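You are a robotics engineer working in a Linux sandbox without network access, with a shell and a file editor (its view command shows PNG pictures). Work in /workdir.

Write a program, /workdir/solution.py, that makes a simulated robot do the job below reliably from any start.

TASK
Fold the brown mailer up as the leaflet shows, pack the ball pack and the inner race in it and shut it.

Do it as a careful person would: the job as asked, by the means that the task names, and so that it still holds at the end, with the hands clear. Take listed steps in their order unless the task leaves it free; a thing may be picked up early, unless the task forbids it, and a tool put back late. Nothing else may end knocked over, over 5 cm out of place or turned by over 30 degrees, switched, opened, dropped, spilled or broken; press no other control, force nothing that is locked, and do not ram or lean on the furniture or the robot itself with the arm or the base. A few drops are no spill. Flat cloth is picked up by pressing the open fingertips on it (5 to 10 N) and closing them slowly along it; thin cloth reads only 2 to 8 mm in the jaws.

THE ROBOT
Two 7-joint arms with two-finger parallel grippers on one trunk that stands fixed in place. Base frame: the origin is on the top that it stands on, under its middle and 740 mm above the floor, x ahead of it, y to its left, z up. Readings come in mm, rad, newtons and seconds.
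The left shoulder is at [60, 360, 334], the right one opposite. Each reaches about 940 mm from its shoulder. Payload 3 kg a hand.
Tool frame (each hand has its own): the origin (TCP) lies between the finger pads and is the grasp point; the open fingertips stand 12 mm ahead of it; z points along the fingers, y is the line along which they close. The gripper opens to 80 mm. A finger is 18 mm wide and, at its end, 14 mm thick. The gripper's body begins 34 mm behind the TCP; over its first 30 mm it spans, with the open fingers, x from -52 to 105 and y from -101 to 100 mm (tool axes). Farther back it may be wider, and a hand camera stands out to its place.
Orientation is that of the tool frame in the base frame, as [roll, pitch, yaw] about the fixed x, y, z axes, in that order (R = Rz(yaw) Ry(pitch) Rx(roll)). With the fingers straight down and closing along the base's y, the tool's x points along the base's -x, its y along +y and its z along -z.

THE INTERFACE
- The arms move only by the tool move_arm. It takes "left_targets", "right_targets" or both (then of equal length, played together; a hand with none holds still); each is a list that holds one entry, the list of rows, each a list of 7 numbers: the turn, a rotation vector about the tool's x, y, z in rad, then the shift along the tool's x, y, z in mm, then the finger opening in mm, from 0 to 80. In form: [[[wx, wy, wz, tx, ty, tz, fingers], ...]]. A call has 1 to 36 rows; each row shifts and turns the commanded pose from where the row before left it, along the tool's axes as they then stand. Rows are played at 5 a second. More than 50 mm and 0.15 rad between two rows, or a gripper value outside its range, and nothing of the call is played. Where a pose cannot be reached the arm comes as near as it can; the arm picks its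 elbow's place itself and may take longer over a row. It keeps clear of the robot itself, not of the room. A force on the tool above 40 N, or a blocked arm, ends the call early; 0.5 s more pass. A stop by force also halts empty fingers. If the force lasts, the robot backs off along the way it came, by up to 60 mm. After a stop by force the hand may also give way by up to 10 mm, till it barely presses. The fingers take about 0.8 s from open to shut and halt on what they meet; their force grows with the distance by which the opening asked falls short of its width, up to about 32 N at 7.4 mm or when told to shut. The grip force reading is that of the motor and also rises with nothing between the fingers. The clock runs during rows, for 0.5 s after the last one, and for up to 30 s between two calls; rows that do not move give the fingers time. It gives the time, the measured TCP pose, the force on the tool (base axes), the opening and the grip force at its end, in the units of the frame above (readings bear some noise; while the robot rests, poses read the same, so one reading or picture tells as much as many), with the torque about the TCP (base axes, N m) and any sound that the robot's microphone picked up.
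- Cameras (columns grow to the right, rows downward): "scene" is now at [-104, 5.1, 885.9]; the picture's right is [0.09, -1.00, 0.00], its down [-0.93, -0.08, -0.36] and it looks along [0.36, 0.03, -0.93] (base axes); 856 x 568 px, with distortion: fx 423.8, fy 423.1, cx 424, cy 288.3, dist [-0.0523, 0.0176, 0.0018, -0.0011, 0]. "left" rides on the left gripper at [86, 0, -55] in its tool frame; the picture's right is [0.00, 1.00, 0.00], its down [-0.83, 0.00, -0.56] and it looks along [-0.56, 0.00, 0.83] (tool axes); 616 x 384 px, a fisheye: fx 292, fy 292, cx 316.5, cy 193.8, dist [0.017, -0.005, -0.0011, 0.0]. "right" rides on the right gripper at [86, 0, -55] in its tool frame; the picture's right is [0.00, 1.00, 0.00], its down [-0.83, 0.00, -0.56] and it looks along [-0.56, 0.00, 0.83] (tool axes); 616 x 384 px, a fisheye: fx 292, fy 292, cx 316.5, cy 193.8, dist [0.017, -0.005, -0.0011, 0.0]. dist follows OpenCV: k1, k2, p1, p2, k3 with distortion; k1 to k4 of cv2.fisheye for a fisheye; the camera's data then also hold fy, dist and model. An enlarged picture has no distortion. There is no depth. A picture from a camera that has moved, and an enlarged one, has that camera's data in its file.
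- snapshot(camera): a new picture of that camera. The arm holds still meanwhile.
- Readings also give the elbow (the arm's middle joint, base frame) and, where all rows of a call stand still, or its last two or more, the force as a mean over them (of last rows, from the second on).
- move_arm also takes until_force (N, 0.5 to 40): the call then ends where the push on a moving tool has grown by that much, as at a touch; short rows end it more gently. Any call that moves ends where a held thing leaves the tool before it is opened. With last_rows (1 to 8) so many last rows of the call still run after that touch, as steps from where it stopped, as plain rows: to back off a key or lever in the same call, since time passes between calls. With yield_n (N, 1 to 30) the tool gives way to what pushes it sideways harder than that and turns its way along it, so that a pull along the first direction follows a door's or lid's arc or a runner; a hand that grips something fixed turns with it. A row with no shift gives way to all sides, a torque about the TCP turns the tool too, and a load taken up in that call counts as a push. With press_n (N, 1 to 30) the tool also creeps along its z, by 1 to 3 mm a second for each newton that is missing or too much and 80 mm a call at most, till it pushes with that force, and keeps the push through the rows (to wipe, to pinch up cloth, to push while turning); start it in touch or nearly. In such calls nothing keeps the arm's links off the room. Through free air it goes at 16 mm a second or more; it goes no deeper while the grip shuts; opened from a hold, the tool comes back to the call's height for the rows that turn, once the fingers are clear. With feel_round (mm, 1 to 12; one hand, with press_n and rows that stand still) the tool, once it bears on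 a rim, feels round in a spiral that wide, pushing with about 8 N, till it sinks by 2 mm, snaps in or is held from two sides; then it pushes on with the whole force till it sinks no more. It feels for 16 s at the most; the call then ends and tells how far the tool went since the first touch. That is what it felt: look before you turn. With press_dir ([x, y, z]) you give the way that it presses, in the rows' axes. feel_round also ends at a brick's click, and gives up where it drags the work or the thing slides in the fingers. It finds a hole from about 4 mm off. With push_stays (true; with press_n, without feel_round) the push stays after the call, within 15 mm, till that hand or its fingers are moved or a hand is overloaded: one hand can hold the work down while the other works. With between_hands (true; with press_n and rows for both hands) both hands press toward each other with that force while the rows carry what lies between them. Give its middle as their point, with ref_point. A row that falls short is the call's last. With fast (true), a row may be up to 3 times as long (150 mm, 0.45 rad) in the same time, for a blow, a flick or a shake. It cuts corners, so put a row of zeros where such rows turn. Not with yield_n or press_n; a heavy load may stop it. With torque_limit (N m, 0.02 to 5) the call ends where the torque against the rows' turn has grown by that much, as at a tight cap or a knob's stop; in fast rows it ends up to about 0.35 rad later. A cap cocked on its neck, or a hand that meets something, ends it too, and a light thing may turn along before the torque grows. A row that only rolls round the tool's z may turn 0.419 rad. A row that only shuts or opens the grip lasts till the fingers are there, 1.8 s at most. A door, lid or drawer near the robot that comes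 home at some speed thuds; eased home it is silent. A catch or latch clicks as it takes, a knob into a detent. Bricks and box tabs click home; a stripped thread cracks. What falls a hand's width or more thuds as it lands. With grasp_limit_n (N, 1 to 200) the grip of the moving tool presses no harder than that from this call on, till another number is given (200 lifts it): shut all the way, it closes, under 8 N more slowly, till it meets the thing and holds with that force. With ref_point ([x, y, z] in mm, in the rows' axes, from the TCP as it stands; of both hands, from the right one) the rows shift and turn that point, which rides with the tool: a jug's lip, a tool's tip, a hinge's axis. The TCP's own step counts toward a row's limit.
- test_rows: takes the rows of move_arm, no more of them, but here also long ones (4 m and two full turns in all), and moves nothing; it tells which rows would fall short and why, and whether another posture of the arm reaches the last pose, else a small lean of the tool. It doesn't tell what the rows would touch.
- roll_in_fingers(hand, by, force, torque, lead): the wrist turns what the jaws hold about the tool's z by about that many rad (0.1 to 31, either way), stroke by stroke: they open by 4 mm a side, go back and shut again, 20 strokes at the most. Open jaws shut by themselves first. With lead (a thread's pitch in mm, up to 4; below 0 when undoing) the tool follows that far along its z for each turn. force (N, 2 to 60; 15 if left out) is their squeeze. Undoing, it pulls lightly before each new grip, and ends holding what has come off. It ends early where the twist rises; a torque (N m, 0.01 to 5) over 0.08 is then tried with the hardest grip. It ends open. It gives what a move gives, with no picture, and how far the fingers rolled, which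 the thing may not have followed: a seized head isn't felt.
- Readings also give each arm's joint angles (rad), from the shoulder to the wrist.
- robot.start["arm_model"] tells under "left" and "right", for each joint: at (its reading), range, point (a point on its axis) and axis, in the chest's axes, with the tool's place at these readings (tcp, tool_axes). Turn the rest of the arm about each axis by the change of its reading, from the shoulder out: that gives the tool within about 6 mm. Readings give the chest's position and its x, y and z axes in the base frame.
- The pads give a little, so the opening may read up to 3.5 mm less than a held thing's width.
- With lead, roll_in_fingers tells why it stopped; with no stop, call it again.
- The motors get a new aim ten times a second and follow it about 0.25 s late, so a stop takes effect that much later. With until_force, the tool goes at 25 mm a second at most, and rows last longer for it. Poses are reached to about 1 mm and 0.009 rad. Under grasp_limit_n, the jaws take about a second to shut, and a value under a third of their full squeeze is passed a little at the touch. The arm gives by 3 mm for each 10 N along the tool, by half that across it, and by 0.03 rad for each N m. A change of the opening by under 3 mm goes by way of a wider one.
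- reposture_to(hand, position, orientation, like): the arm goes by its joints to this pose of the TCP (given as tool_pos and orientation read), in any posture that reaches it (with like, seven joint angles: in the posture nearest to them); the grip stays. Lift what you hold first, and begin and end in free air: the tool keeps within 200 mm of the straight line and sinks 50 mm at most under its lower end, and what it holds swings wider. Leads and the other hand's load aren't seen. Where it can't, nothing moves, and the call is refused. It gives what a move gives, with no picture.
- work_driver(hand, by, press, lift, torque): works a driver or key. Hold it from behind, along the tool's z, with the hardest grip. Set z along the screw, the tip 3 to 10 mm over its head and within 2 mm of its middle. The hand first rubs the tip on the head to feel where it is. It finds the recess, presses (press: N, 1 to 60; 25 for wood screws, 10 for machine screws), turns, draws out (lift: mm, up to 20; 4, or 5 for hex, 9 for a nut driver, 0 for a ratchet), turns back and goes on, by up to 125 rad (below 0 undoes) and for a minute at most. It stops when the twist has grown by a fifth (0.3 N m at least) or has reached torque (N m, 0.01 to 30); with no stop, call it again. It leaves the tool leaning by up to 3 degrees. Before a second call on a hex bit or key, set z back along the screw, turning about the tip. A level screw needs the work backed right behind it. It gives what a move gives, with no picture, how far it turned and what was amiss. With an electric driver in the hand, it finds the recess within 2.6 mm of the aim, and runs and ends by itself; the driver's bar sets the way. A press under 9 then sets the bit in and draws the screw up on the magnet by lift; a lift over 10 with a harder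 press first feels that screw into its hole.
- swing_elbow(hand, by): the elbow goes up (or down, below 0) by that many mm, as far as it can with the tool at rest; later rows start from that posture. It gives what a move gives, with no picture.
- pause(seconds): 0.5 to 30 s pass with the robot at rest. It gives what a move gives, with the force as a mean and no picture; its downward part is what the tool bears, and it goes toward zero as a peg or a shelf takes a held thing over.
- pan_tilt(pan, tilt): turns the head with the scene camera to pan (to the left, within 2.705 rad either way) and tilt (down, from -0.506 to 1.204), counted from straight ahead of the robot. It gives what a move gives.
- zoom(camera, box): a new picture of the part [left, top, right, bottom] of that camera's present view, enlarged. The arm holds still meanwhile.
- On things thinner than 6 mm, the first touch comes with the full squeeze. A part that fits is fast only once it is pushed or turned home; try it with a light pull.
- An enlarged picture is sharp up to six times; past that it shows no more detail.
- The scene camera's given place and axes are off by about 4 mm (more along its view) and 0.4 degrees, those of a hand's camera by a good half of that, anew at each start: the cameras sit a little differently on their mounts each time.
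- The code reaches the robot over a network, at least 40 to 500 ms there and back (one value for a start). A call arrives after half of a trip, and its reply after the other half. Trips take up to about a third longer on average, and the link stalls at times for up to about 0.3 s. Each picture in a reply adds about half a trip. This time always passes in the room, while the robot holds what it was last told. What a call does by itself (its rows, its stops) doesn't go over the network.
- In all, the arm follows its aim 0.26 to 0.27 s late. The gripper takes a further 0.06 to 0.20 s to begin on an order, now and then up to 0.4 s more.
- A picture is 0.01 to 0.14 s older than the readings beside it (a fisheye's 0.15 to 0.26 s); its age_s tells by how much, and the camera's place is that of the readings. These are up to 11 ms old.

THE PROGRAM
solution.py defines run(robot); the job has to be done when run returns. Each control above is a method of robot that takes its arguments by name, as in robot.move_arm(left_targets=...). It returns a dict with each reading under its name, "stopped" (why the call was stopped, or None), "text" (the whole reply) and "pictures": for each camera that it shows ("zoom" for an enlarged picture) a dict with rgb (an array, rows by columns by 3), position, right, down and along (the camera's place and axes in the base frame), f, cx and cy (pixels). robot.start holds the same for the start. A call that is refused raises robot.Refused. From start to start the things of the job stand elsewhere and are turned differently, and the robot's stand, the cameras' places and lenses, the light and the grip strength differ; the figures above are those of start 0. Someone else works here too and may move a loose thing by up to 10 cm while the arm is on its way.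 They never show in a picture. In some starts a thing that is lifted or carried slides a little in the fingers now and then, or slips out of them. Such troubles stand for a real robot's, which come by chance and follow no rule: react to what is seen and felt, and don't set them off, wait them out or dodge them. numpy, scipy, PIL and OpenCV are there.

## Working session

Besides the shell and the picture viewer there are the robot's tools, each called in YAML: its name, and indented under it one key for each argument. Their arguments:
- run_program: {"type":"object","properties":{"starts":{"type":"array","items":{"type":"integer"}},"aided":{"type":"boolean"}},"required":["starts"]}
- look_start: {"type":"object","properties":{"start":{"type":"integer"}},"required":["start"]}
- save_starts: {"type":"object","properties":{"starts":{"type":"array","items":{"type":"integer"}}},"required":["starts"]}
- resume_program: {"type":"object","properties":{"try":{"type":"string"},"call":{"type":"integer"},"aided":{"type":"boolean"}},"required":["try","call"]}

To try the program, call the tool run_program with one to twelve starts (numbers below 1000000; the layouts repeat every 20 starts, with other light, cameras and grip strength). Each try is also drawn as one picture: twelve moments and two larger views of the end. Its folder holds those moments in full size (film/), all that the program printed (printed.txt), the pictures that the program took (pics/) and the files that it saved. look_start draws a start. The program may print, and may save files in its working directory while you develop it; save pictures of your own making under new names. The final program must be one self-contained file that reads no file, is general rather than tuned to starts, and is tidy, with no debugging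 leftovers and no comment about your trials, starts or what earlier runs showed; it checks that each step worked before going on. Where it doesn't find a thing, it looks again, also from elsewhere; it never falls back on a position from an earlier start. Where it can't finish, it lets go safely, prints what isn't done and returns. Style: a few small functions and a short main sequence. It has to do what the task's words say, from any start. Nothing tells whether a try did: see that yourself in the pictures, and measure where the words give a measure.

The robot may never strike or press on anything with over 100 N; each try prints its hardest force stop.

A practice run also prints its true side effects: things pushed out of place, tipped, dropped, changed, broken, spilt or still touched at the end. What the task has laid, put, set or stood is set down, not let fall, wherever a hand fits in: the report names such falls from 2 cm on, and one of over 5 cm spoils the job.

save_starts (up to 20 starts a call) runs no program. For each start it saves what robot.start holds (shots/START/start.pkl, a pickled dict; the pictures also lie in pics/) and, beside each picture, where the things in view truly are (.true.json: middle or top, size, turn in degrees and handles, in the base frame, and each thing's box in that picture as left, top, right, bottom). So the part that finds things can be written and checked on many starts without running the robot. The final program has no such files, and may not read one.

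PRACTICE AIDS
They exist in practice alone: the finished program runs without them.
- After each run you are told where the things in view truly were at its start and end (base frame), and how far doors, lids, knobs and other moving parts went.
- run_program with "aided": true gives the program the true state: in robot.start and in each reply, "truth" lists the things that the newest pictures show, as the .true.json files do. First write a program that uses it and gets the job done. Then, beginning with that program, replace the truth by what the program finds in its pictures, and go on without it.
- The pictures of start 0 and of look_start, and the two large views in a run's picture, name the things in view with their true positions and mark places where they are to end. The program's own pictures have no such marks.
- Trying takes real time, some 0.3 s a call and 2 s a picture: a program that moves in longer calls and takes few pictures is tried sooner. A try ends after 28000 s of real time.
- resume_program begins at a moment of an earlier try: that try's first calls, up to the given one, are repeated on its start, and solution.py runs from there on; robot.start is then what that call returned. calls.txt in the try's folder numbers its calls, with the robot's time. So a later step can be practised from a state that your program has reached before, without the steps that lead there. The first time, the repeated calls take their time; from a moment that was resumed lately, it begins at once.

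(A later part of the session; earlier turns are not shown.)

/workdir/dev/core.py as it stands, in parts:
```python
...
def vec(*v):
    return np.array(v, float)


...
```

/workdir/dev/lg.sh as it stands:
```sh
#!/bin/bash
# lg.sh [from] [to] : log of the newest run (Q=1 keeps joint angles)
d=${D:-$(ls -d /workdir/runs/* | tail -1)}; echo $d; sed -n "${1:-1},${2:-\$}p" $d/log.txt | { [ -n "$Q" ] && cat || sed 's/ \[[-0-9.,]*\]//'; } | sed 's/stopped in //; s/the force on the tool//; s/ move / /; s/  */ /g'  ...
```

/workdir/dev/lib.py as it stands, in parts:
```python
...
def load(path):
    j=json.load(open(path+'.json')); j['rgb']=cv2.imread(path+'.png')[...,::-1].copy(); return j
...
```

View /workdir/pics/leaflet.png

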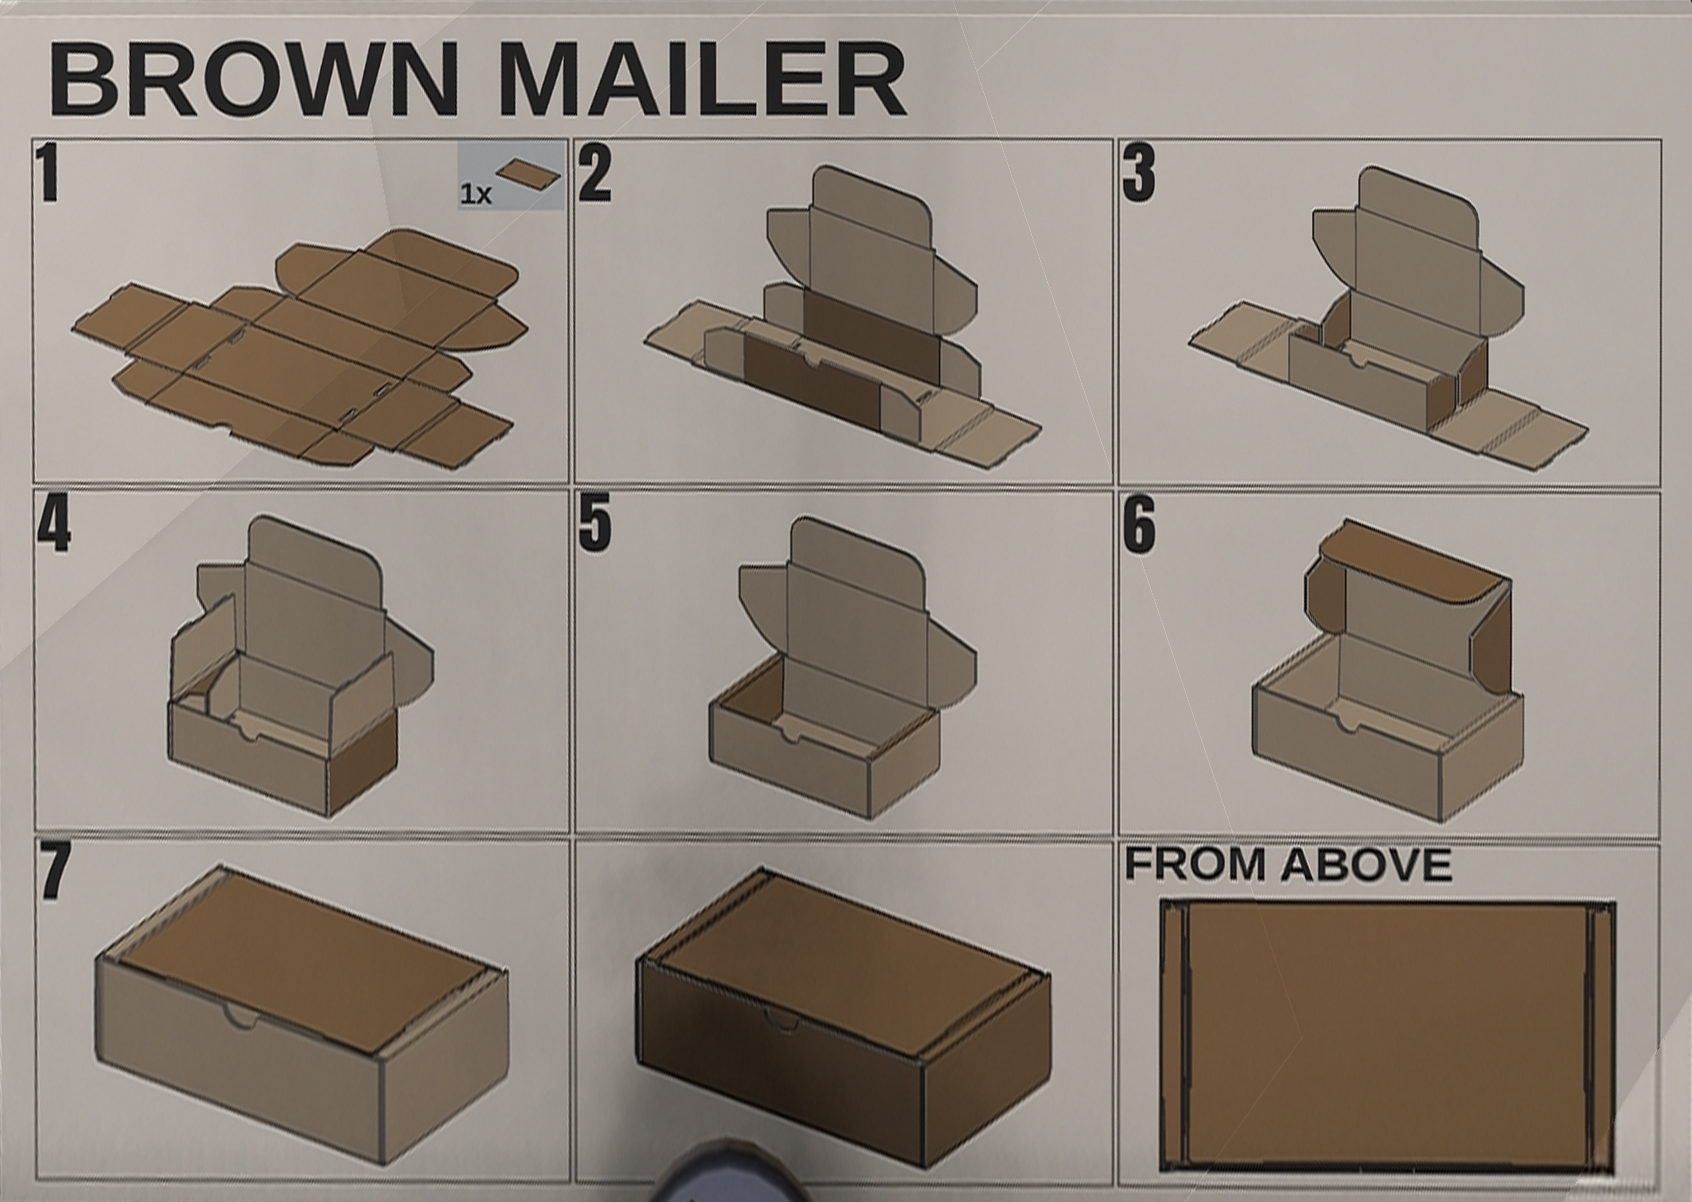

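```bash
cd /workdir; D=runs/042_start0 dev/lg.sh 60 140; ls runs/042_start0
```

```text
runs/042_start0
60 280 slide:107 l p[263.3,32.6,38.4] F[-1,-1,0] g2.5 | F89 lbe91 B35 @353,-14,2 y298 t0
61 0 snap | F89 lbe91 B35 @353,-14,2 y298 t0
62 284 repo fold_ears:165 r p[391.0,-237.5,149.8] F[0,0,-1] g39.7 | F89 lbe91 B35 @353,-14,2 y298 t0
63 285 fold_ear:156 l p[263.7,32.7,38.4] F[0,0,1]T0.18 g2.5 r p[342.7,-178.9,43.3] F[0,0,0] g0.0 | F89 lbe91 B35 @353,-14,2 y298 t0
64 289 fold_ear:157 l p[263.4,32.8,38.4] F[-1,0,0] g2.5 r p[384.5,-120.8,43.2] F[0,0,0] g0.0 | rfe86 F89 lbe91 B36 @353,-14,2 y298 t0
65 291 fold_ear:159 l p[263.6,33.1,38.3] F[-2,2,6] g2.5 r p[344.3,-114.1,44.1] F[1,-1,0] g66.0 | rfe122 F89 lbe91 B36 @353,-14,2 y298 t0
66 294 fold_ear:160 l p[263.5,32.8,38.3] F[-2,0,2] g2.5 r p[344.5,-113.1,43.9] F[2,0,0] g10.8 | rfe160 F89 lbe91 B36 @353,-15,2 y298 t0
67 298 fold_ear:161 l p[263.6,32.9,38.4] F[0,0,1] g2.6 r p[399.1,-218.1,43.1] F[0,1,0] g0.2 | F89 rfe85 lbe91 B36 @353,-14,2 y298 t0
68 300 fold_ear:156 l p[263.7,32.8,38.3] F[1,0,1]T0.23 g2.5 r p[522.2,-84.4,18.2] F[0,0,-1] g0.2 | F89 lbe91 B36 @353,-14,2 y298 t0
69 303 fold_ear:157 l p[263.6,32.9,38.3] F[-1,1,4] g2.5 r p[442.2,-90.3,54.6] F[2,0,0] g0.2 | rbe87 rfe85 F90 lbe91 B54 @353,-15,2 y298 t0
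70 306 fold_ear:159 l p[263.6,33.1,38.2] F[-2,1,6]T0.24 g2.6 r p[471.5,-46.7,32.5] F[0,0,1] g66.1 | rbe118 F89 B33 rfe85 lbe91 @354,-13,2 y299 t0
71 310 fold_ear:160 l p[263.6,33.1,38.2] F[-3,1,6]T0.25 g2.6 r p[472.0,-46.5,32.3] F[1,0,0] g20.9 | rbe154 F89 B39 rfe85 lbe91 @354,-13,2 y299 t0
72 313 fold_ear:161 l p[263.6,32.9,38.2] F[1,0,1]T0.27 g2.6 r p[526.3,-150.6,31.7] F[0,1,0] g0.0 | F89 rbe89 lbe91 rfe85 @353,-14,2 y298 t0
73 0 snap | F89 rbe89 lbe91 rfe85 @353,-14,2 y298 t0
74 316 brace_back_w:180 l p[262.2,32.7,38.6] F[-2,0,2] g2.5 r p[578.6,-46.7,51.2] F[0,0,1] g0.0 | F86 rbe88 lbe91 B36 rfe85 @353,-13,2 y298 t0
75 318 brace_back_w:181 l p[262.1,32.7,38.5] F[0,-1,2]T0.17 g2.5 r p[551.2,-60.7,98.5] F[0,-1,-1] g0.0 | rw4 F86 lbe91 rbe88 B52 rfe85 @354,-13,2 y298 t0
76 321 brace_back_w:181 l p[262.0,32.7,38.5] F[0,-2,3] g2.5 r p[509.9,-83.1,129.9] F[1,0,-1] g0.0 | rw7 F90 lbe91 rbe88 B68 @353,-13,5 y298 t4
77 323 brace_back_w:181 l p[261.8,32.6,38.5] F[-2,0,4]T0.23 g2.5 r p[472.6,-102.4,140.6] F[1,0,-1] g0.0 | rw7 F92 lbe91 rbe88 L4 B83 @353,-14,8 y298 t6
78 325 brace_back_w:182 l p[263.6,32.8,38.5] F[-3,2,11]T0.24 g2.5 | rw7 F92 lbe91 rbe88 L4 B87 @351,-16,2 y297 t0
79 327 brace_back_w:182 l p[264.5,33.6,38.3] F[0,-4,7]T0.74 g3.1 | rw7 F92 lbe90 rbe88 L5 B87 @352,-15,2 y297 t0
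80 329 brace_back_w:183 l p[264.5,33.5,38.7] F[1,0,6]T0.70 g2.8 r p[550.3,-182.9,134.1] F[0,0,-1] g0.0 | F92 lbe88 B84 rfe85 @353,-14,2 y298 t0
81 0 snap | F92 lbe88 B84 rfe85 @353,-14,2 y298 t0
82 333 repo roll_side:196 r p[480.2,-268.7,112.4] F[0,0,0] g0.0 | F92 lbe89 B83 rfe85 @353,-14,2 y298 t0
83 335 roll_side:197 l p[264.2,34.1,39.3] F[-5,4,11]T1.38 g2.8 r p[455.6,-221.7,-8.6] F[1,-3,0] g0.0 | F92 lbe90 B82 rfe85 @352,-14,2 y298 t1
84 338 roll_side:198 l p[268.0,36.8,41.7] F[0,0,2]T0.24 g2.7 r p[447.3,-206.5,66.2] F[0,0,-2] g0.0 | ri7 rt8 F91 ro24 lbe86 rfe85 rbe88 B40 @356,-11,4 y299 t2
85 341 roll_side:198 l p[267.9,36.9,41.2] F[0,1,1]T0.16 g2.7 r p[425.6,-166.1,109.1] F[0,0,0] g49.9 | ri6 rt6 F92 ro67 rfe89 lbe86 rbe88 B40 @356,-10,3 y299 t2
86 344 roll_side:198 l p[268.1,36.9,41.3] F[-1,0,0]T0.18 g2.7 r p[413.0,-141.4,126.0] F[0,1,0] g79.9 | ri6 rt6 F92 ro89 rfe90 lbe86 rbe89 B40 @356,-10,3 y299 t2
87 346 roll_side:199 l p[267.8,37.2,41.0] F[0,1,1]T0.23 g2.7 r p[396.9,-112.0,104.6] F[1,0,2] g80.0 | rt47 ri13 ro90 rfe90 F92 rbe91 lbe86 B39 @356,-9,3 y299 t1
88 350 roll_side:199 l p[268.2,36.4,41.1] F[0,1,1]T0.31 g2.8 r p[392.4,-102.5,67.4] F[-1,0,2] g72.7 | rt72 ro90 rfe90 ri50 F91 rbe90 lbe86 B38 @357,-9,2 y299 t1
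89 351 roll_side:199 l p[268.5,35.5,41.4] F[0,0,2]T0.22 g2.7 r p[387.0,-93.8,44.1] F[-2,1,1] g36.2 | ro88 ri78 rfe89 rt77 rbe88 F91 lbe86 B38 @357,-11,3 y299 t1
90 353 roll_side:200 l p[268.7,35.3,41.5] F[1,0,1] g2.7 r p[388.7,-97.0,44.0] F[0,0,1] g12.2 row 3 (right hand): the held thing left the tool; the commanded | ri110 ro90 rfe90 rt69 rbe90 F91 lbe86 B38 @357,-12,3 y299 t2
91 356 roll_side:200 l p[264.3,33.8,38.1] F[1,-1,7]T0.57 g3.5 r p[387.7,-95.1,43.8] F[0,1,0] g14.6 | ri107 ro90 rfe90 rt68 rbe89 F91 lbe86 B38 @354,-12,2 y299 t0
92 359 roll_side:201 l p[264.0,33.6,38.0] F[-1,1,16]T0.56 g3.5 r p[388.5,-95.3,37.9] F[-1,2,0] g11.0 | ri110 ro90 rfe90 rt68 rbe90 F91 lbe86 B38 @353,-12,2 y299 t0
93 361 roll_side:201 l p[263.9,33.7,37.9] F[-1,-1,11]T0.55 g3.5 r p[388.6,-95.4,36.1] F[-2,0,6] g11.0 | ri110 ro90 rfe90 rt68 rbe90 F91 lbe86 B38 @353,-12,2 y299 t0
94 363 roll_side:202 l p[263.9,33.7,37.9] F[-2,1,13]T0.66 g3.5 r p[388.7,-95.5,36.1] F[-3,-2,6]T0.42 g9.0 | ri111 ro90 rfe90 rt69 rbe90 F91 lbe86 B38 @353,-12,2 y299 t0
95 365 roll_side:203 l p[263.7,33.3,37.8] F[-1,-1,5]T0.49 g3.5 r p[388.4,-96.2,141.9] F[-1,-1,0] g39.9 | rt56 F91 ri74 ro86 rfe89 lbe86 rbe89 B38 @353,-13,2 y299 t0
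96 0 snap | rt56 F91 ri74 ro86 rfe89 lbe86 rbe89 B38 @353,-13,2 y299 t0
97 368 repo rest:8 r p[540.4,-290.2,330.6] F[0,0,0] g39.9 | F92 lbe86 ri73 B38 rfe89 ro86 rt54 @353,-13,2 y299 t0
98 370 let_go:114 l p[263.5,34.0,37.8] F[0,1,1] g40.7 | F53 lbe86 B38 rfe85 ri65 ro51 rbe86 @360,-9,6 y296 t7
99 372 let_go:115 l p[265.6,34.5,116.8] F[0,0,0] g40.7 | F52 lbe86 rfe85 B37 ri65 ro50 rbe86 @367,-7,35 y303 t38
100 375 repo rest:8 l p[539.6,290.5,330.2] F[0,0,0] g40.7 heard: thud, thud | @735,-179,-653 y212 t161
101 0 snap | @735,-179,-653 y212 t161
calls.txt
film
film.png
log.txt
pics
printed.txt
solution.py
```

```bash
cd /workdir; sed -n 118,140p runs/042_start0/calls.txt | cut -c1-400; cat runs/042_start0/printed.txt | tail -20; cat dev/ghost.py | head -80
```

```text
118 315.8 s move_arm
119 318.3 s move_arm
120 320.7 s move_arm
121 322.8 s move_arm
122 325.3 s move_arm
123 327.0 s move_arm
124 328.7 s move_arm
125 329.0 s snapshot
126 333.2 s reposture_to
127 335.1 s move_arm
128 338.1 s move_arm
129 341.3 s move_arm
130 343.7 s move_arm
131 346.3 s move_arm
132 349.5 s move_arm
133 351.2 s move_arm
134 353.3 s move_arm
135 356.4 s move_arm
136 359.3 s move_arm
137 361.2 s move_arm
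138 363.1 s move_arm
139 365.0 s move_arm
140 365.4 s snapshot
time: 365.0
left_tool_pos: [263.7, 33.3, 37.8]
left_orientation: [-3.04, 0.173, 2.082]
left_force: [-1.0, -1.1, 5.0]
left_wrist_torque: [0.26, -0.42, -0.03]
left_finger_gap: 3.5
left_gripper_force: 32.0
left_joint angles: [0.517, 0.354, 0.546, 2.782, 0.56, -0.136, -0.613]
left_elbow: [192.8, 237.4, """kinematic dry run: min-norm arm tracking, clearances, choice of postures"""
from kin import *
from post import family
import traceback
def step(h,q,p,R):
    for i in range(8):
        F=frames(h,q); e=np.r_[(p-F[-1][:3,3])/300,Rot.from_matrix(R@F[-1][:3,:3].T).as_rotvec()]
        if abs(e).max()<1e-3: break
        J=jac(h,F); q=q+J.T@np.linalg.solve(J@J.T+1e-4*np.eye(6),e)
    return q,abs(e).max()*300
def spheres(h,q):
    F=frames(h,q); o=[T[:3,3] for T in F]; S=[]
    seg=lambda a,b,r,n:[(*(a+(b-a)*t),r) for t in np.linspace(0,1,n)]
    S+=seg(o[1],o[2],65,4)[1:]+[(*(o[3]+s*35*F[3][:3,2]),65) for s in(-1,1)]
    k=o[4]-384*F[4][:3,2]; S+=seg(k,o[4]-200*F[4][:3,2],60,3)+seg(o[4]-200*F[4][:3,2]+70*F[4][:3,1],o[4]+70*F[4][:3,1],48,4)+[(*o[4],55)]
    S+=seg(o[6]-35*F[6][:3,2],o[6]+90*F[6][:3,2],48,3); T=F[-1]
    S+=[(*(T@[x,y,z,1])[:3],r) for x,y,z,r in[(0,-78,-62,28),(0,78,-62,28),(0,-30,-65,30),(0,30,-65,30),(94,0,-66,24),(-35,0,-63,22),(0,0,-8,18)]]
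    return A(S)
def clear(h,q):
    S=spheres(h,q); P,r=S[:,:3],S[:,3]; c={}
    c['wall']=(535-abs(P[:,1])-r).min(); c['mast']=(np.hypot(P[:,0],P[:,1])-55-r).min(); c['leaflet']=np.maximum(P[:,0]+96-r,P[:,2]-r-400).min()
    c['table']=np.maximum(P[:-7,2]-r[:-7],P[:-7,0]-r[:-7]-412).min()
    for b in HANDS:
        d=P[5:]-BASE[b]; d[:,2]-=np.clip(d[:,2],0,333); c['base'+b[0]]=(np.linalg.norm(d,axis=1)-r[5:]-85).min()
    m=np.minimum(q-LO,HI-q); c['q%d'%(m.argmin()+1)]=m.min()*150-10
    return c
def apart(qs):
    a,b=spheres('left',qs['left']),spheres('right',qs['right']); return (np.linalg.norm(a[:,None,:3]-b[:,:3],axis=2)-a[:,None,3]-b[:,3]).min()
START=pickle.load(open('/workdir/shots/0/start.pkl','rb'))
import core
CH={n:core.Chain(START,h) for h,n in core.NAME.items()}
def where():
    st=[x for x in traceback.extract_stack() if x.filename.endswith('job.py')]; return '/'.join('%s:%d'%(x.name[:10],x.lineno) for x in st[-2:])
class Track:
    lim=15; was={}; quiet=False
    def __init__(s): s.q={h:A(START[h+'_joint angles']) for h in HANDS}; s.bad={}; s.worst={}
    def note(s,h,err=0):
        o='left' if h=='right' else 'right'; c={k:v.min() for k,v in CH[h].gaps(s.q[h][None],CH[o].balls(s.q[o][None])).items()}; c['err']=100-err*50
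        for k,v in c.items():
            if v<s.lim: s.bad[h[0]+' '+k]=min(s.bad.get(h[0]+' '+k,99),round(v))
    def row(s,h,p,R): s.q[h],err=step(h,s.q[h],p,R); s.note(h,err)
    def joint_way(s,h,p,R,like):
        q0=s.q[h]; q1,err=step(h,A(like),p,R); P0=fk(h,q0)[0]; out=[]; dev=0
        for t in np.linspace(0,1,15)[1:]:
            s.q[h]=q0+(q1-q0)*t; s.note(h,err); out.append(fk(h,s.q[h])); dev=max(dev,np.linalg.norm(out[-1][0]-P0-(p-P0)*t))
        if dev>70: s.bad['astray']=round(dev)
        return out
    def fill(s,r):
        for k,v in s.bad.items():
            if k!='astray' and v<s.worst.get(k,(99,))[0]: s.worst[k]=(v,where().split('/')[-1])
        bad=s.bad; s.bad={k:v for k,v in bad.items() if v<s.was.get(k,99)-4}; s.was=bad
        if s.bad and not s.quiet: print('  [arm]',where(),s.bad,{h[0]:s.q[h].round(1).tolist() for h in HANDS if any(k[0]==h[0] for k in s.bad)})
        s.bad={}
        r.update({h+'_joint angles':s.q[h] for h in HANDS}); r['arm_model']=START['arm_model']; r['chest position']=START['chest position']; return r
class Ghost:
    class Refused(Exception): pass
    def __init__(s):
        s.T=Track(); s.cmd={h:fk(h,s.T.q[h]) for h in HANDS}; s.gap={h:80 for h in HANDS}; s.start=s.reply()
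    def reply(s,why=None):
        r={'stopped':why,'text':'','pictures':{},'time':0}
        for h in HANDS: r.update({h+'_tool_pos':s.cmd[h][0],h+'_orientation':Rot.from_matrix(s.cmd[h][1]).as_euler('xyz'),h+'_force':np.zeros(3),h+'_finger_gap':max(s.gap[h],3)})
        return s.T.fill(r)
    def move_arm(s,left_targets=None,right_targets=None,until_force=None,**kw):
        rows={h:t[0] for h,t in (('left',left_targets),('right',right_targets)) if t}; n=len(next(iter(rows.values())))
        for k in range(n//2 if until_force else n):
            for h in rows:
                r=A(rows[h][k]); p,R=s.cmd[h]; s.cmd[h]=(p+R@r[3:6],R@Rot.from_rotvec(r[:3]).as_matrix()); s.gap[h]=r[6]; s.T.row(h,*s.cmd[h])
        return s.reply('as much as was asked' if until_force else None)
    def reposture_to(s,hand,position,orientation,like=None):
        s.cmd[hand]=(A(position),Rot.from_euler('xyz',orientation).as_matrix()); s.T.joint_way(hand,*s.cmd[hand],like); return s.reply()
    def snapshot(s,camera): return s.reply()
    def pause(s,seconds): return s.reply()
```

```bash
cd /workdir; cat dev/starts.py; cat dev/lib.py; cat dev/mont.py; ls shots/0 shots/0/pics; python3 -c "
import json;print(json.dumps(json.load(open('shots/0/pics/000_scene.true.json')))[:1500])"; cat shots/0/pics/000_scene.json
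```

```text
import json
from core import *
S={}
for i in range(20):
    T={t['name']:t for t in json.load(open(f'/workdir/shots/{i}/pics/000_scene.true.json'))['things']}
    for c in ('left','right'):
        for t in json.load(open(f'/workdir/shots/{i}/pics/000_{c}.true.json'))['things']: T.setdefault(t['name'],t)
    b=T['brown mailer']; S[i]=(Place(*b['centre'][:2],b['yaw']-90),T.get('ball pack'),T.get('inner race'))
if __name__=='__main__':
    for i,(b,p,r) in S.items():
        s=1 if b.heading>0 else -1
        print(i,b.at[:2],b.heading,'push',b.point(-60,180*s,0)[:2].round(),'pack',p and (p['centre'][:2],p['yaw']),p and b.local(vec(*p['centre']))[:2].round(),'race',r and r['centre'][:2],r and b.local(vec(*r['centre']))[:2].round())
import numpy as np, json, pickle, cv2
from scipy.spatial.transform import Rotation as Rot, Slerp
np.set_printoptions(precision=1, suppress=True, linewidth=160)
A=np.array
def unit(v):
    v=A(v,float); return v/np.linalg.norm(v)
def frame(z,y=None,x=None):
    z=unit(z)
    if y is not None:
        y=A(y,float); y=unit(y-z*(y@z)); x=np.cross(y,z)
    else:
        x=A(x,float); x=unit(x-z*(x@z)); y=np.cross(z,x)
    return np.column_stack([x,y,z])
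def rot(axis,deg): return Rot.from_rotvec(unit(axis)*np.radians(deg)).as_matrix()
DOWN=frame([0,0,-1],[0,1,0])
HANDS=('left','right')
class Bot:
    def __init__(s,robot):
        s.robot=robot; s.r=robot.start; s.cmd={}; s.gap={}
        for h in HANDS:
            s.cmd[h]=s.pose(h); s.gap[h]=float(np.clip(s.r[h+'_finger_gap'],0,80))
    def pose(s,h): return A(s.r[h+'_tool_pos'],float), Rot.from_euler('xyz',s.r[h+'_orientation']).as_matrix()
    def force(s,h): return A(s.r[h+'_force'])
    def rows(s,h,poses,gaps):
        p,R=s.cmd[h]; out=[]
        for (q,Q),g in zip(poses,gaps):
            out.append([*Rot.from_matrix(R.T@Q).as_rotvec(),*(R.T@(q-p)),float(g)]); p,R=q,Q
        return [[float(v) for v in r] for r in out]
    def line(s,h,p,R=None,step=40,turn=0.13,n=None,start=None):
        p0,R0=start or s.cmd[h]; p=A(p,float); R=R0 if R is None else R
        w=Rot.from_matrix(R0.T@R).as_rotvec()
        n=n or max(1,int(np.ceil(max(np.linalg.norm(p-p0)/step,np.linalg.norm(w)/turn))))
        return [(p0+(p-p0)*k/n,R0@Rot.from_rotvec(w*k/n).as_matrix()) for k in range(1,n+1)]
    def play(s,paths,gaps=None,**kw):
        gaps=gaps or {}
        n=max(len(v) for v in paths.values())
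        for k in range(0,n,36):
            args={}
            for h,P in paths.items():
                P=list(P)+[P[-1]]*(n-len(P))
                g=gaps.get(h,s.gap[h]); g=list(g)+[g[-1]]*(n-len(g)) if np.ndim(g) else [g]*n
                args[h+'_targets']=[s.rows(h,P[k:k+36],g[k:k+36])]
                s.cmd[h]=P[k:k+36][-1]; s.gap[h]=g[k:k+36][-1]
            for h in HANDS:
                if h not in paths: s.cmd[h]=s.pose(h)
            s.r=s.robot.move_arm(**args,**kw)
            if 'press_n' in kw:
                for h in paths: s.cmd[h]=s.pose(h)
            if s.r['stopped']:
                if 'as much as was asked' not in s.r['stopped']: print('STOPPED',s.r['stopped'][:90])
                for h in paths: s.cmd[h]=s.pose(h)
                break
        return s.r
    def go(s,h,p,R=None,gap=None,step=40,turn=0.13,**kw):
        return s.play({h:s.line(h,p,R,step,turn)},{} if gap is None else {h:gap},**kw)
    def show(s,tag=''):
        for h in HANDS:
            p,R=s.pose(h); q,Q=s.cmd[h]
            print(tag,h,p,'err',p-q,'%.1f'%np.degrees(Rot.from_matrix(R.T@Q).magnitude()),'F',s.force(h),'gap',s.r[h+'_finger_gap'],'q',np.round(s.r[h+'_joint angles'],2).tolist())
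def project(c,X):
    d=A(X,float)-A(c['position']); x,y,z=d@A(c['right']),d@A(c['down']),d@A(c['along'])
    k=c.get('dist'); fy=c.get('fy',c['f'])
    if c.get('model')=='fisheye':
        r=np.hypot(x,y)+1e-9; t=np.arctan2(r,z); td=t*(1+k[0]*t**2+k[1]*t**4+k[2]*t**6+k[3]*t**8); u,v=x/r*td,y/r*td
    else:
        u,v=x/z,y/z
        if k is not None:
            r2=u*u+v*v; m=1+k[0]*r2+k[1]*r2**2+k[4]*r2**3
            u,v=u*m+2*k[2]*u*v+k[3]*(r2+2*u*u), v*m+k[2]*(r2+2*v*v)+2*k[3]*u*v
    return np.stack([u*c['f']+c['cx'],v*fy+c['cy']],-1)
def ray(c,uv):
    uv=A(uv,float); K=A([[c['f'],0,c['cx']],[0,c.get('fy',c['f']),c['cy']],[0,0,1]]); P=uv.reshape(-1,1,2)
    if c.get('model')=='fisheye': n=cv2.fisheye.undistortPoints(P,K,A(c['dist'],float))
    else: n=cv2.undistortPoints(P,K,A(c.get('dist',np.zeros(5)),float))
    n=n.reshape(uv.shape); return n[...,:1]*A(c['right'])+n[...,1:]*A(c['down'])+A(c['along'])
def onplane(c,uv,z):
    d=ray(c,uv); P=A(c['position']); return P+d*((z-P[2])/d[...,2:])
def load(path):
    j=json.load(open(path+'.json')); j['rgb']=cv2.imread(path+'.png')[...,::-1].copy(); return j
def save(name,rgb): cv2.imwrite(name,np.ascontiguousarray(rgb[...,::-1]))
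def truth(r): return {t['name'].replace('brown mailer','').strip() or 'base':t for t in r.get('truth',[])}
def angles(r):
    T=truth(r); s=' '.join('%s=%.0f'%(''.join(w[0] for w in n.split()),t['now']) for n,t in T.items() if 'now' in t)
    b=T.get('base'); return s+(' | base %s yaw %s tilt %s'%(b['centre'],b['yaw'],b['tilt']) if b else '')
class Box:
    def __init__(s,x,y,yaw): s.o=A([x,y,0.]); s.R=rot([0,0,1],yaw-90)
    def P(s,*p): return s.o+s.R@A(p if len(p)==3 else p[0],float)
    def loc(s,p): return s.R.T@(A(p)-s.o)
def truebox(r):
    t=truth(r); b=t['base']; return Box(b['centre'][0],b['centre'][1],b['yaw'])
def via(b,h,*poses,step=40,turn=0.13):
    out=[]; st=b.cmd[h]
    for p,R in poses:
        out+=b.line(h,p,R,step,turn,start=st); st=out[-1]
    return out
PIV={'front wall':(56.5,0),'back wall':(-56.5,0),'right outer wall':(0,93),'left outer wall':(0,-93)}
FLAT={'front wall':(56.5,0),'back wall':(-56.5,0),'right outer wall':(0,93),'left outer wall':(0,-93),'right wall top':(0,158),'left wall top':(0,-158),'right inner wall':(0,165),'left inner wall':(0,-165),'right front ear':(89.5,89.5),'left front ear':(89.5,-89.5),'right back ear':(-89.5,89.5),'left back ear':(-89.5,-89.5),'lid':(-121.5,0)}
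def fitbox(r,table=FLAT):
    T=truth(r); a=[(0,0)]+[table[n] for n in T if n in table]; q=[T['base']['centre'][:2]]+[T[n]['pivot'][:2] for n in T if n in table]
    a=A(a,float)@[1,1j]; q=A(q,float)@[1,1j]
    w=np.exp(1j*np.angle(((q-q.mean())*np.conj(a-a.mean())).sum())) if len(a)>2 else np.exp(1j*np.radians(T['base']['yaw']-90))
    o=q.mean()-w*a.mean()
    return Box(o.real,o.imag,90+np.degrees(np.angle(w)))
def tip(R,n,gap=0):
    m=R.T@unit(n); return R@A([8*np.tanh(m[0]*6),(13+gap/2)*np.tanh(m[1]*6),12])
import sys,glob
from PIL import Image, ImageDraw
def mont(fs,cols=3,w=616,out='/workdir/pics/m.png'):
    ims=[Image.open(f).convert('RGB') for f in fs]; h=int(w*0.665)
    W=Image.new('RGB',(w*min(cols,len(ims)),h*((len(ims)+cols-1)//cols)))
    for j,(f,im) in enumerate(zip(fs,ims)):
        im=im.resize((w,int(w*im.size[1]/im.size[0])),Image.LANCZOS); ImageDraw.Draw(im).text((4,4),f.split('/')[-1],fill='yellow'); W.paste(im,((j%cols)*w,(j//cols)*h))
    W.save(out)
if __name__=='__main__':
    run=sorted(glob.glob('/workdir/runs/%s*'%(sys.argv[1] if len(sys.argv)>1 and sys.argv[1]!='-' else '')))[-1]
    fs=[f for f in sorted(glob.glob(run+'/pics/*.png')) if not f.split('/')[-1].startswith('000')]
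    if len(sys.argv)>2 and sys.argv[2]!='-': fs=eval('fs[%s]'%sys.argv[2]) if ':' in sys.argv[2] else [fs[int(i)] for i in sys.argv[2].split(',')]
    mont(fs,int(sys.argv[3]) if len(sys.argv)>3 else 3,int(sys.argv[4]) if len(sys.argv)>4 else 520); print(run,len(fs))
shots/0:
pics
start.pkl

shots/0/pics:
000_left.json
000_left.png
000_left.true.json
000_right.json
000_right.png
000_right.true.json
000_scene.json
000_scene.png
000_scene.true.json
{"time_s": 0.0, "things": [{"name": "brown mailer", "centre": [230.0, -18.0, 2.0], "size": [186.0, 113.0, 3.0], "yaw": 71.0, "tilt": 0, "foot_top_z": [0.0, 3.0], "box": [397, 253, 493, 329]}, {"name": "ball pack", "centre": [259.0, 381.0, 10.0], "size": [54.0, 38.0, 19.0], "yaw": 33.0, "tilt": 0, "foot_top_z": [0.0, 19.0], "box": [258, 248, 284, 277]}, {"name": "brown mailer inside", "top": [226.0, -16.0, 3.0], "size": [142.0, 86.0], "yaw": 71.0}, {"name": "inner race", "centre": [225.0, -296.0, 10.0], "size": [45.0, 45.0, 20.0], "yaw": 119.0, "tilt": 0, "foot_top_z": [0.0, 20.0], "box": [561, 292, 583, 312]}, {"name": "brown mailer front wall", "centre": [314.0, -46.0, 2.0], "moves": "turns", "axis": [-0.32, -0.95, 0.0], "pivot": [284.0, -36.0, 2.0], "now": 0.0, "shut_open": [90.0, 0.0], "box": [419, 231, 503, 283]}, {"name": "brown mailer right front ear", "centre": [350.0, 63.0, 2.0], "handles": [[352.0, 83.0, 2.0]], "moves": "turns", "axis": [0.95, -0.32, 0.0], "pivot": [344.0, 39.0, 2.0], "now": -0.0, "shut_open": [90.0, 0.0], "box": [399, 228, 429, 253]}, {"name": "brown mailer left front ear", "centre": [276.0, -155.0, 2.0], "handles": [[266.0, -172.0, 2.0]], "moves": "turns", "axis": [-0.95, 0.32, 0.0], "pivot": [286.0, -132.0, 2.0], "now": -0.0, "shut_open": [90.0, 0.0], "box": [492, 260, 521, 291]}, {"name": "brown mailer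 right inner wall", "centre": [293.0, 169.0, 2.0], "handles": [[301.0, 192.0, 2.0]], "moves": "turns", "axis": [0.95, -0.32, 0.0], "pivot": [283.0,
{"position": [-104.0, 5.1, 885.9], "right": [0.0904, -0.9959, 0.0], "down": [-0.9288, -0.0844, -0.3608], "along": [0.3593, 0.0326, -0.9326], "f": 423.8, "cx": 424.0, "cy": 288.3, "fy": 423.1, "dist": [-0.0523, 0.0176, 0.0018, -0.0011, 0], "model": "radial", "age_s": 0.034}
```

View /workdir/runs/042_start0/film.png

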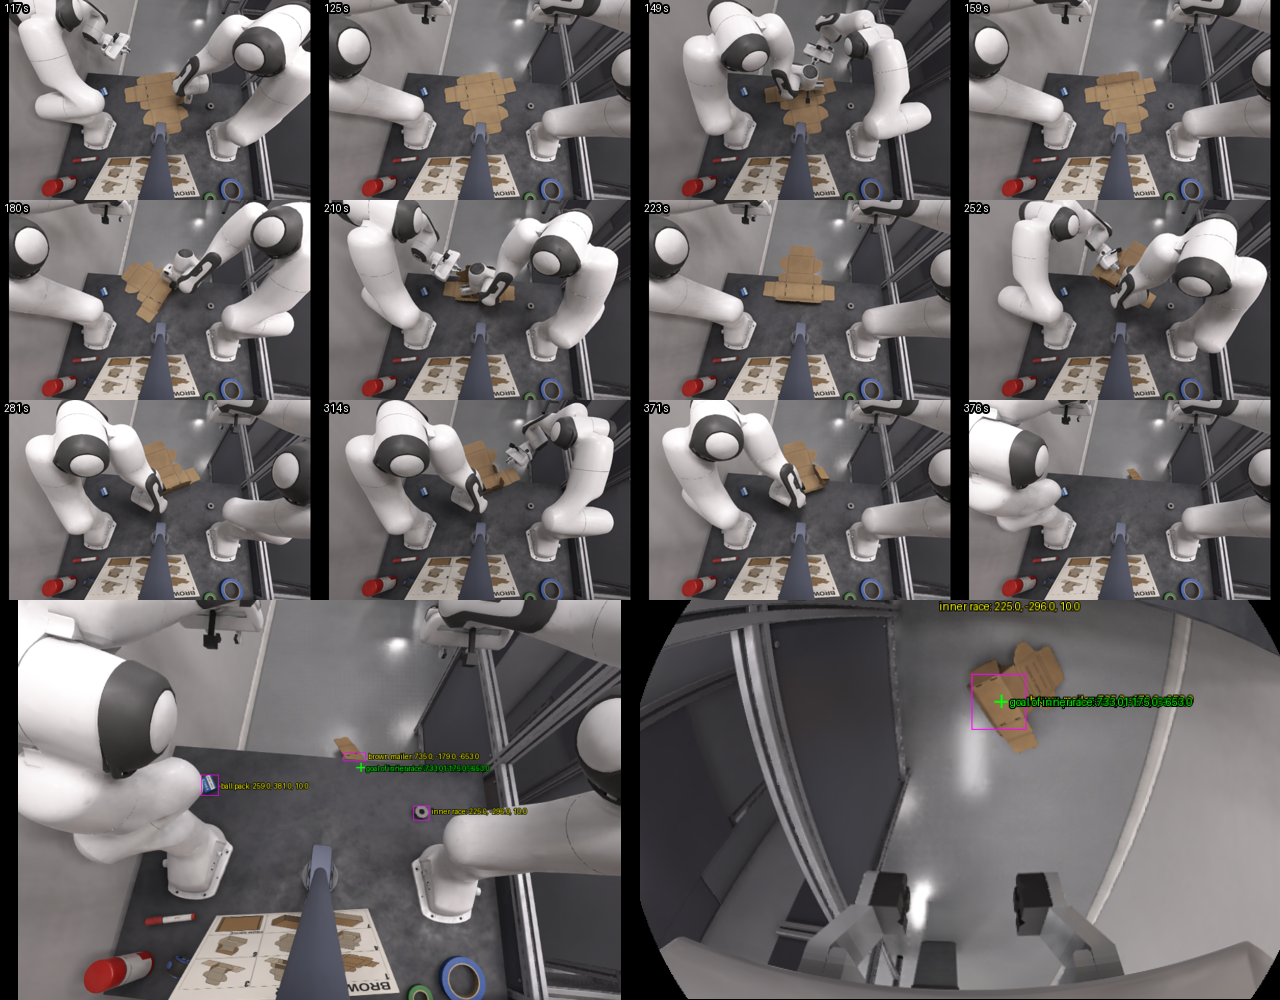

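```bash
cd /workdir/dev; cat > vision.py <<'EOF'
from core import *


def project(picture, points):
    """Where points of the base frame lie in a picture."""
    x, y, z = np.moveaxis((points - vec(*picture["position"])) @ np.transpose([picture[a] for a in ("right", "down", "along")]), -1, 0)
    k = picture.get("dist", np.zeros(5))
    if picture.get("model") == "fisheye":
        r = np.hypot(x, y) + 1e-9
        t = np.arctan2(r, z)
        u, v = np.stack([x, y]) * t / r * np.polyval([*k[::-1], 1], t * t)
    else:
        x, y = x / z, y / z
        r2 = x * x + y * y
        gain = 1 + k[0] * r2 + k[1] * r2 ** 2
        u, v = x * gain + 2 * k[2] * x * y + k[3] * (r2 + 2 * x * x), y * gain + k[2] * (r2 + 2 * y * y) + 2 * k[3] * x * y
    return np.stack([u * picture["f"] + picture["cx"], v * picture.get("fy", picture["f"]) + picture["cy"]], -1)


def top_view(picture, xs, ys, z=0):
    """The picture laid on a level plane; rows follow xs, columns ys."""
    pixels = project(picture, np.stack(np.meshgrid(xs, ys, [z], indexing="ij"), -1)[:, :, 0]).astype(np.float32)
    return cv2.remap(picture["rgb"], pixels, None, cv2.INTER_LINEAR).astype(np.float32)
EOF
cat > v1.py <<'EOF'
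from vision import *
import pickle
ims=[]
for i in range(20):
    s=pickle.load(open(f'/workdir/shots/{i}/start.pkl','rb')); p=s['pictures']['scene']
    xs=np.arange(500,-60,-3.);ys=np.arange(560,-560,-3.)
    v=top_view(p,xs,ys); ims.append(v)
    xs=np.arange(360,450,1.);ys=np.arange(-300,301,4.)
    g=top_view(p,xs,ys).mean(2); d=np.diff(cv2.GaussianBlur(np.log(g+5),(0,0),1.5),axis=0); e=xs[d.argmax(0)]+.5
    ok=abs(e-np.median(e))<8; a,b=np.polyfit(ys[ok],e[ok],1); ok=abs(e-a*ys-b)<3; a,b=np.polyfit(ys[ok],e[ok],1)
    print(i,round(b,1),round(np.degrees(a),2),ok.mean().round(2),s['chest position'],np.round(p['position']),list(s['pictures']))
im=np.vstack([np.hstack(ims[k:k+4]) for k in range(0,20,4)]); cv2.imwrite('/workdir/pics/m.png',im[...,::-1])
EOF
python3 v1.py
```

```text
0 407.8 -0.02 0.97 [0.0, 0.1, 334.0] [-104.    5.  886.] ['scene', 'right', 'left']
1 404.3 0.17 0.74 [0.2, 0.1, 334.1] [-97.  -1. 891.] ['scene', 'right', 'left']
2 395.4 -0.17 0.97 [0.1, -0.1, 334.1] [-103.  -14.  887.] ['scene', 'right', 'left']
3 408.5 0.28 0.95 [0.1, 0.1, 334.0] [-105.   14.  886.] ['scene', 'right', 'left']
4 392.8 -0.46 0.11 [-0.1, 0.1, 334.0] [-95.  -4. 893.] ['scene', 'right', 'left']
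5 399.6 0.73 0.13 [-0.1, -0.0, 334.1] [-106.   -8.  884.] ['scene', 'right', 'left']
6 406.0 -0.22 0.95 [0.1, -0.2, 334.1] [-100.    3.  889.] ['scene', 'right', 'left']
7 397.3 0.11 0.94 [0.2, -0.1, 334.0] [-96.   4. 893.] ['scene', 'right', 'left']
8 394.2 0.08 0.99 [0.0, -0.2, 334.1] [-98. -10. 891.] ['scene', 'right', 'left']
9 394.5 -0.27 0.93 [0.2, -0.0, 334.0] [-100.    9.  890.] ['scene', 'right', 'left']
10 406.5 -0.05 1.0 [0.0, 0.0, 333.8] [-92.   2. 896.] ['scene', 'right', 'left']
11 396.3 -0.65 0.91 [-0.2, -0.1, 333.9] [-104.   -2.  886.] ['scene', 'right', 'left']
12 406.0 -0.24 0.83 [-0.0, -0.0, 334.0] [-91.   7. 897.] ['scene', 'right', 'left']
13 404.1 -0.38 0.63 [0.2, -0.1, 334.1] [-94.   4. 895.] ['scene', 'right', 'left']
14 401.6 0.03 0.75 [0.1, -0.1, 334.1] [-101.   -4.  888.] ['scene', 'right', 'left']
15 406.3 -0.02 1.0 [-0.2, 0.0, 334.0] [-99. -23. 893.] ['scene', 'right', 'left']
16 401.8 0.08 0.91 [-0.1, -0.0, 334.1] [-99.   7. 890.] ['scene', 'right', 'left']
17 388.4 0.28 0.99 [-0.0, -0.1, 334.0] [-103.   -5.  886.] ['scene', 'right', 'left']
18 406.7 0.06 0.83 [0.1, 0.1, 333.8] [-102.   -3.  888.] ['scene', 'right', 'left']
19 395.6 0.1 0.99 [0.0, 0.0, 333.9] [-103.    1.  887.] ['scene', 'right', 'left'][ WARN:0@2.035] global loadsave.cpp:1063 imwrite_ Unsupported depth image for selected encoder is fallbacked to CV_8U.
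```

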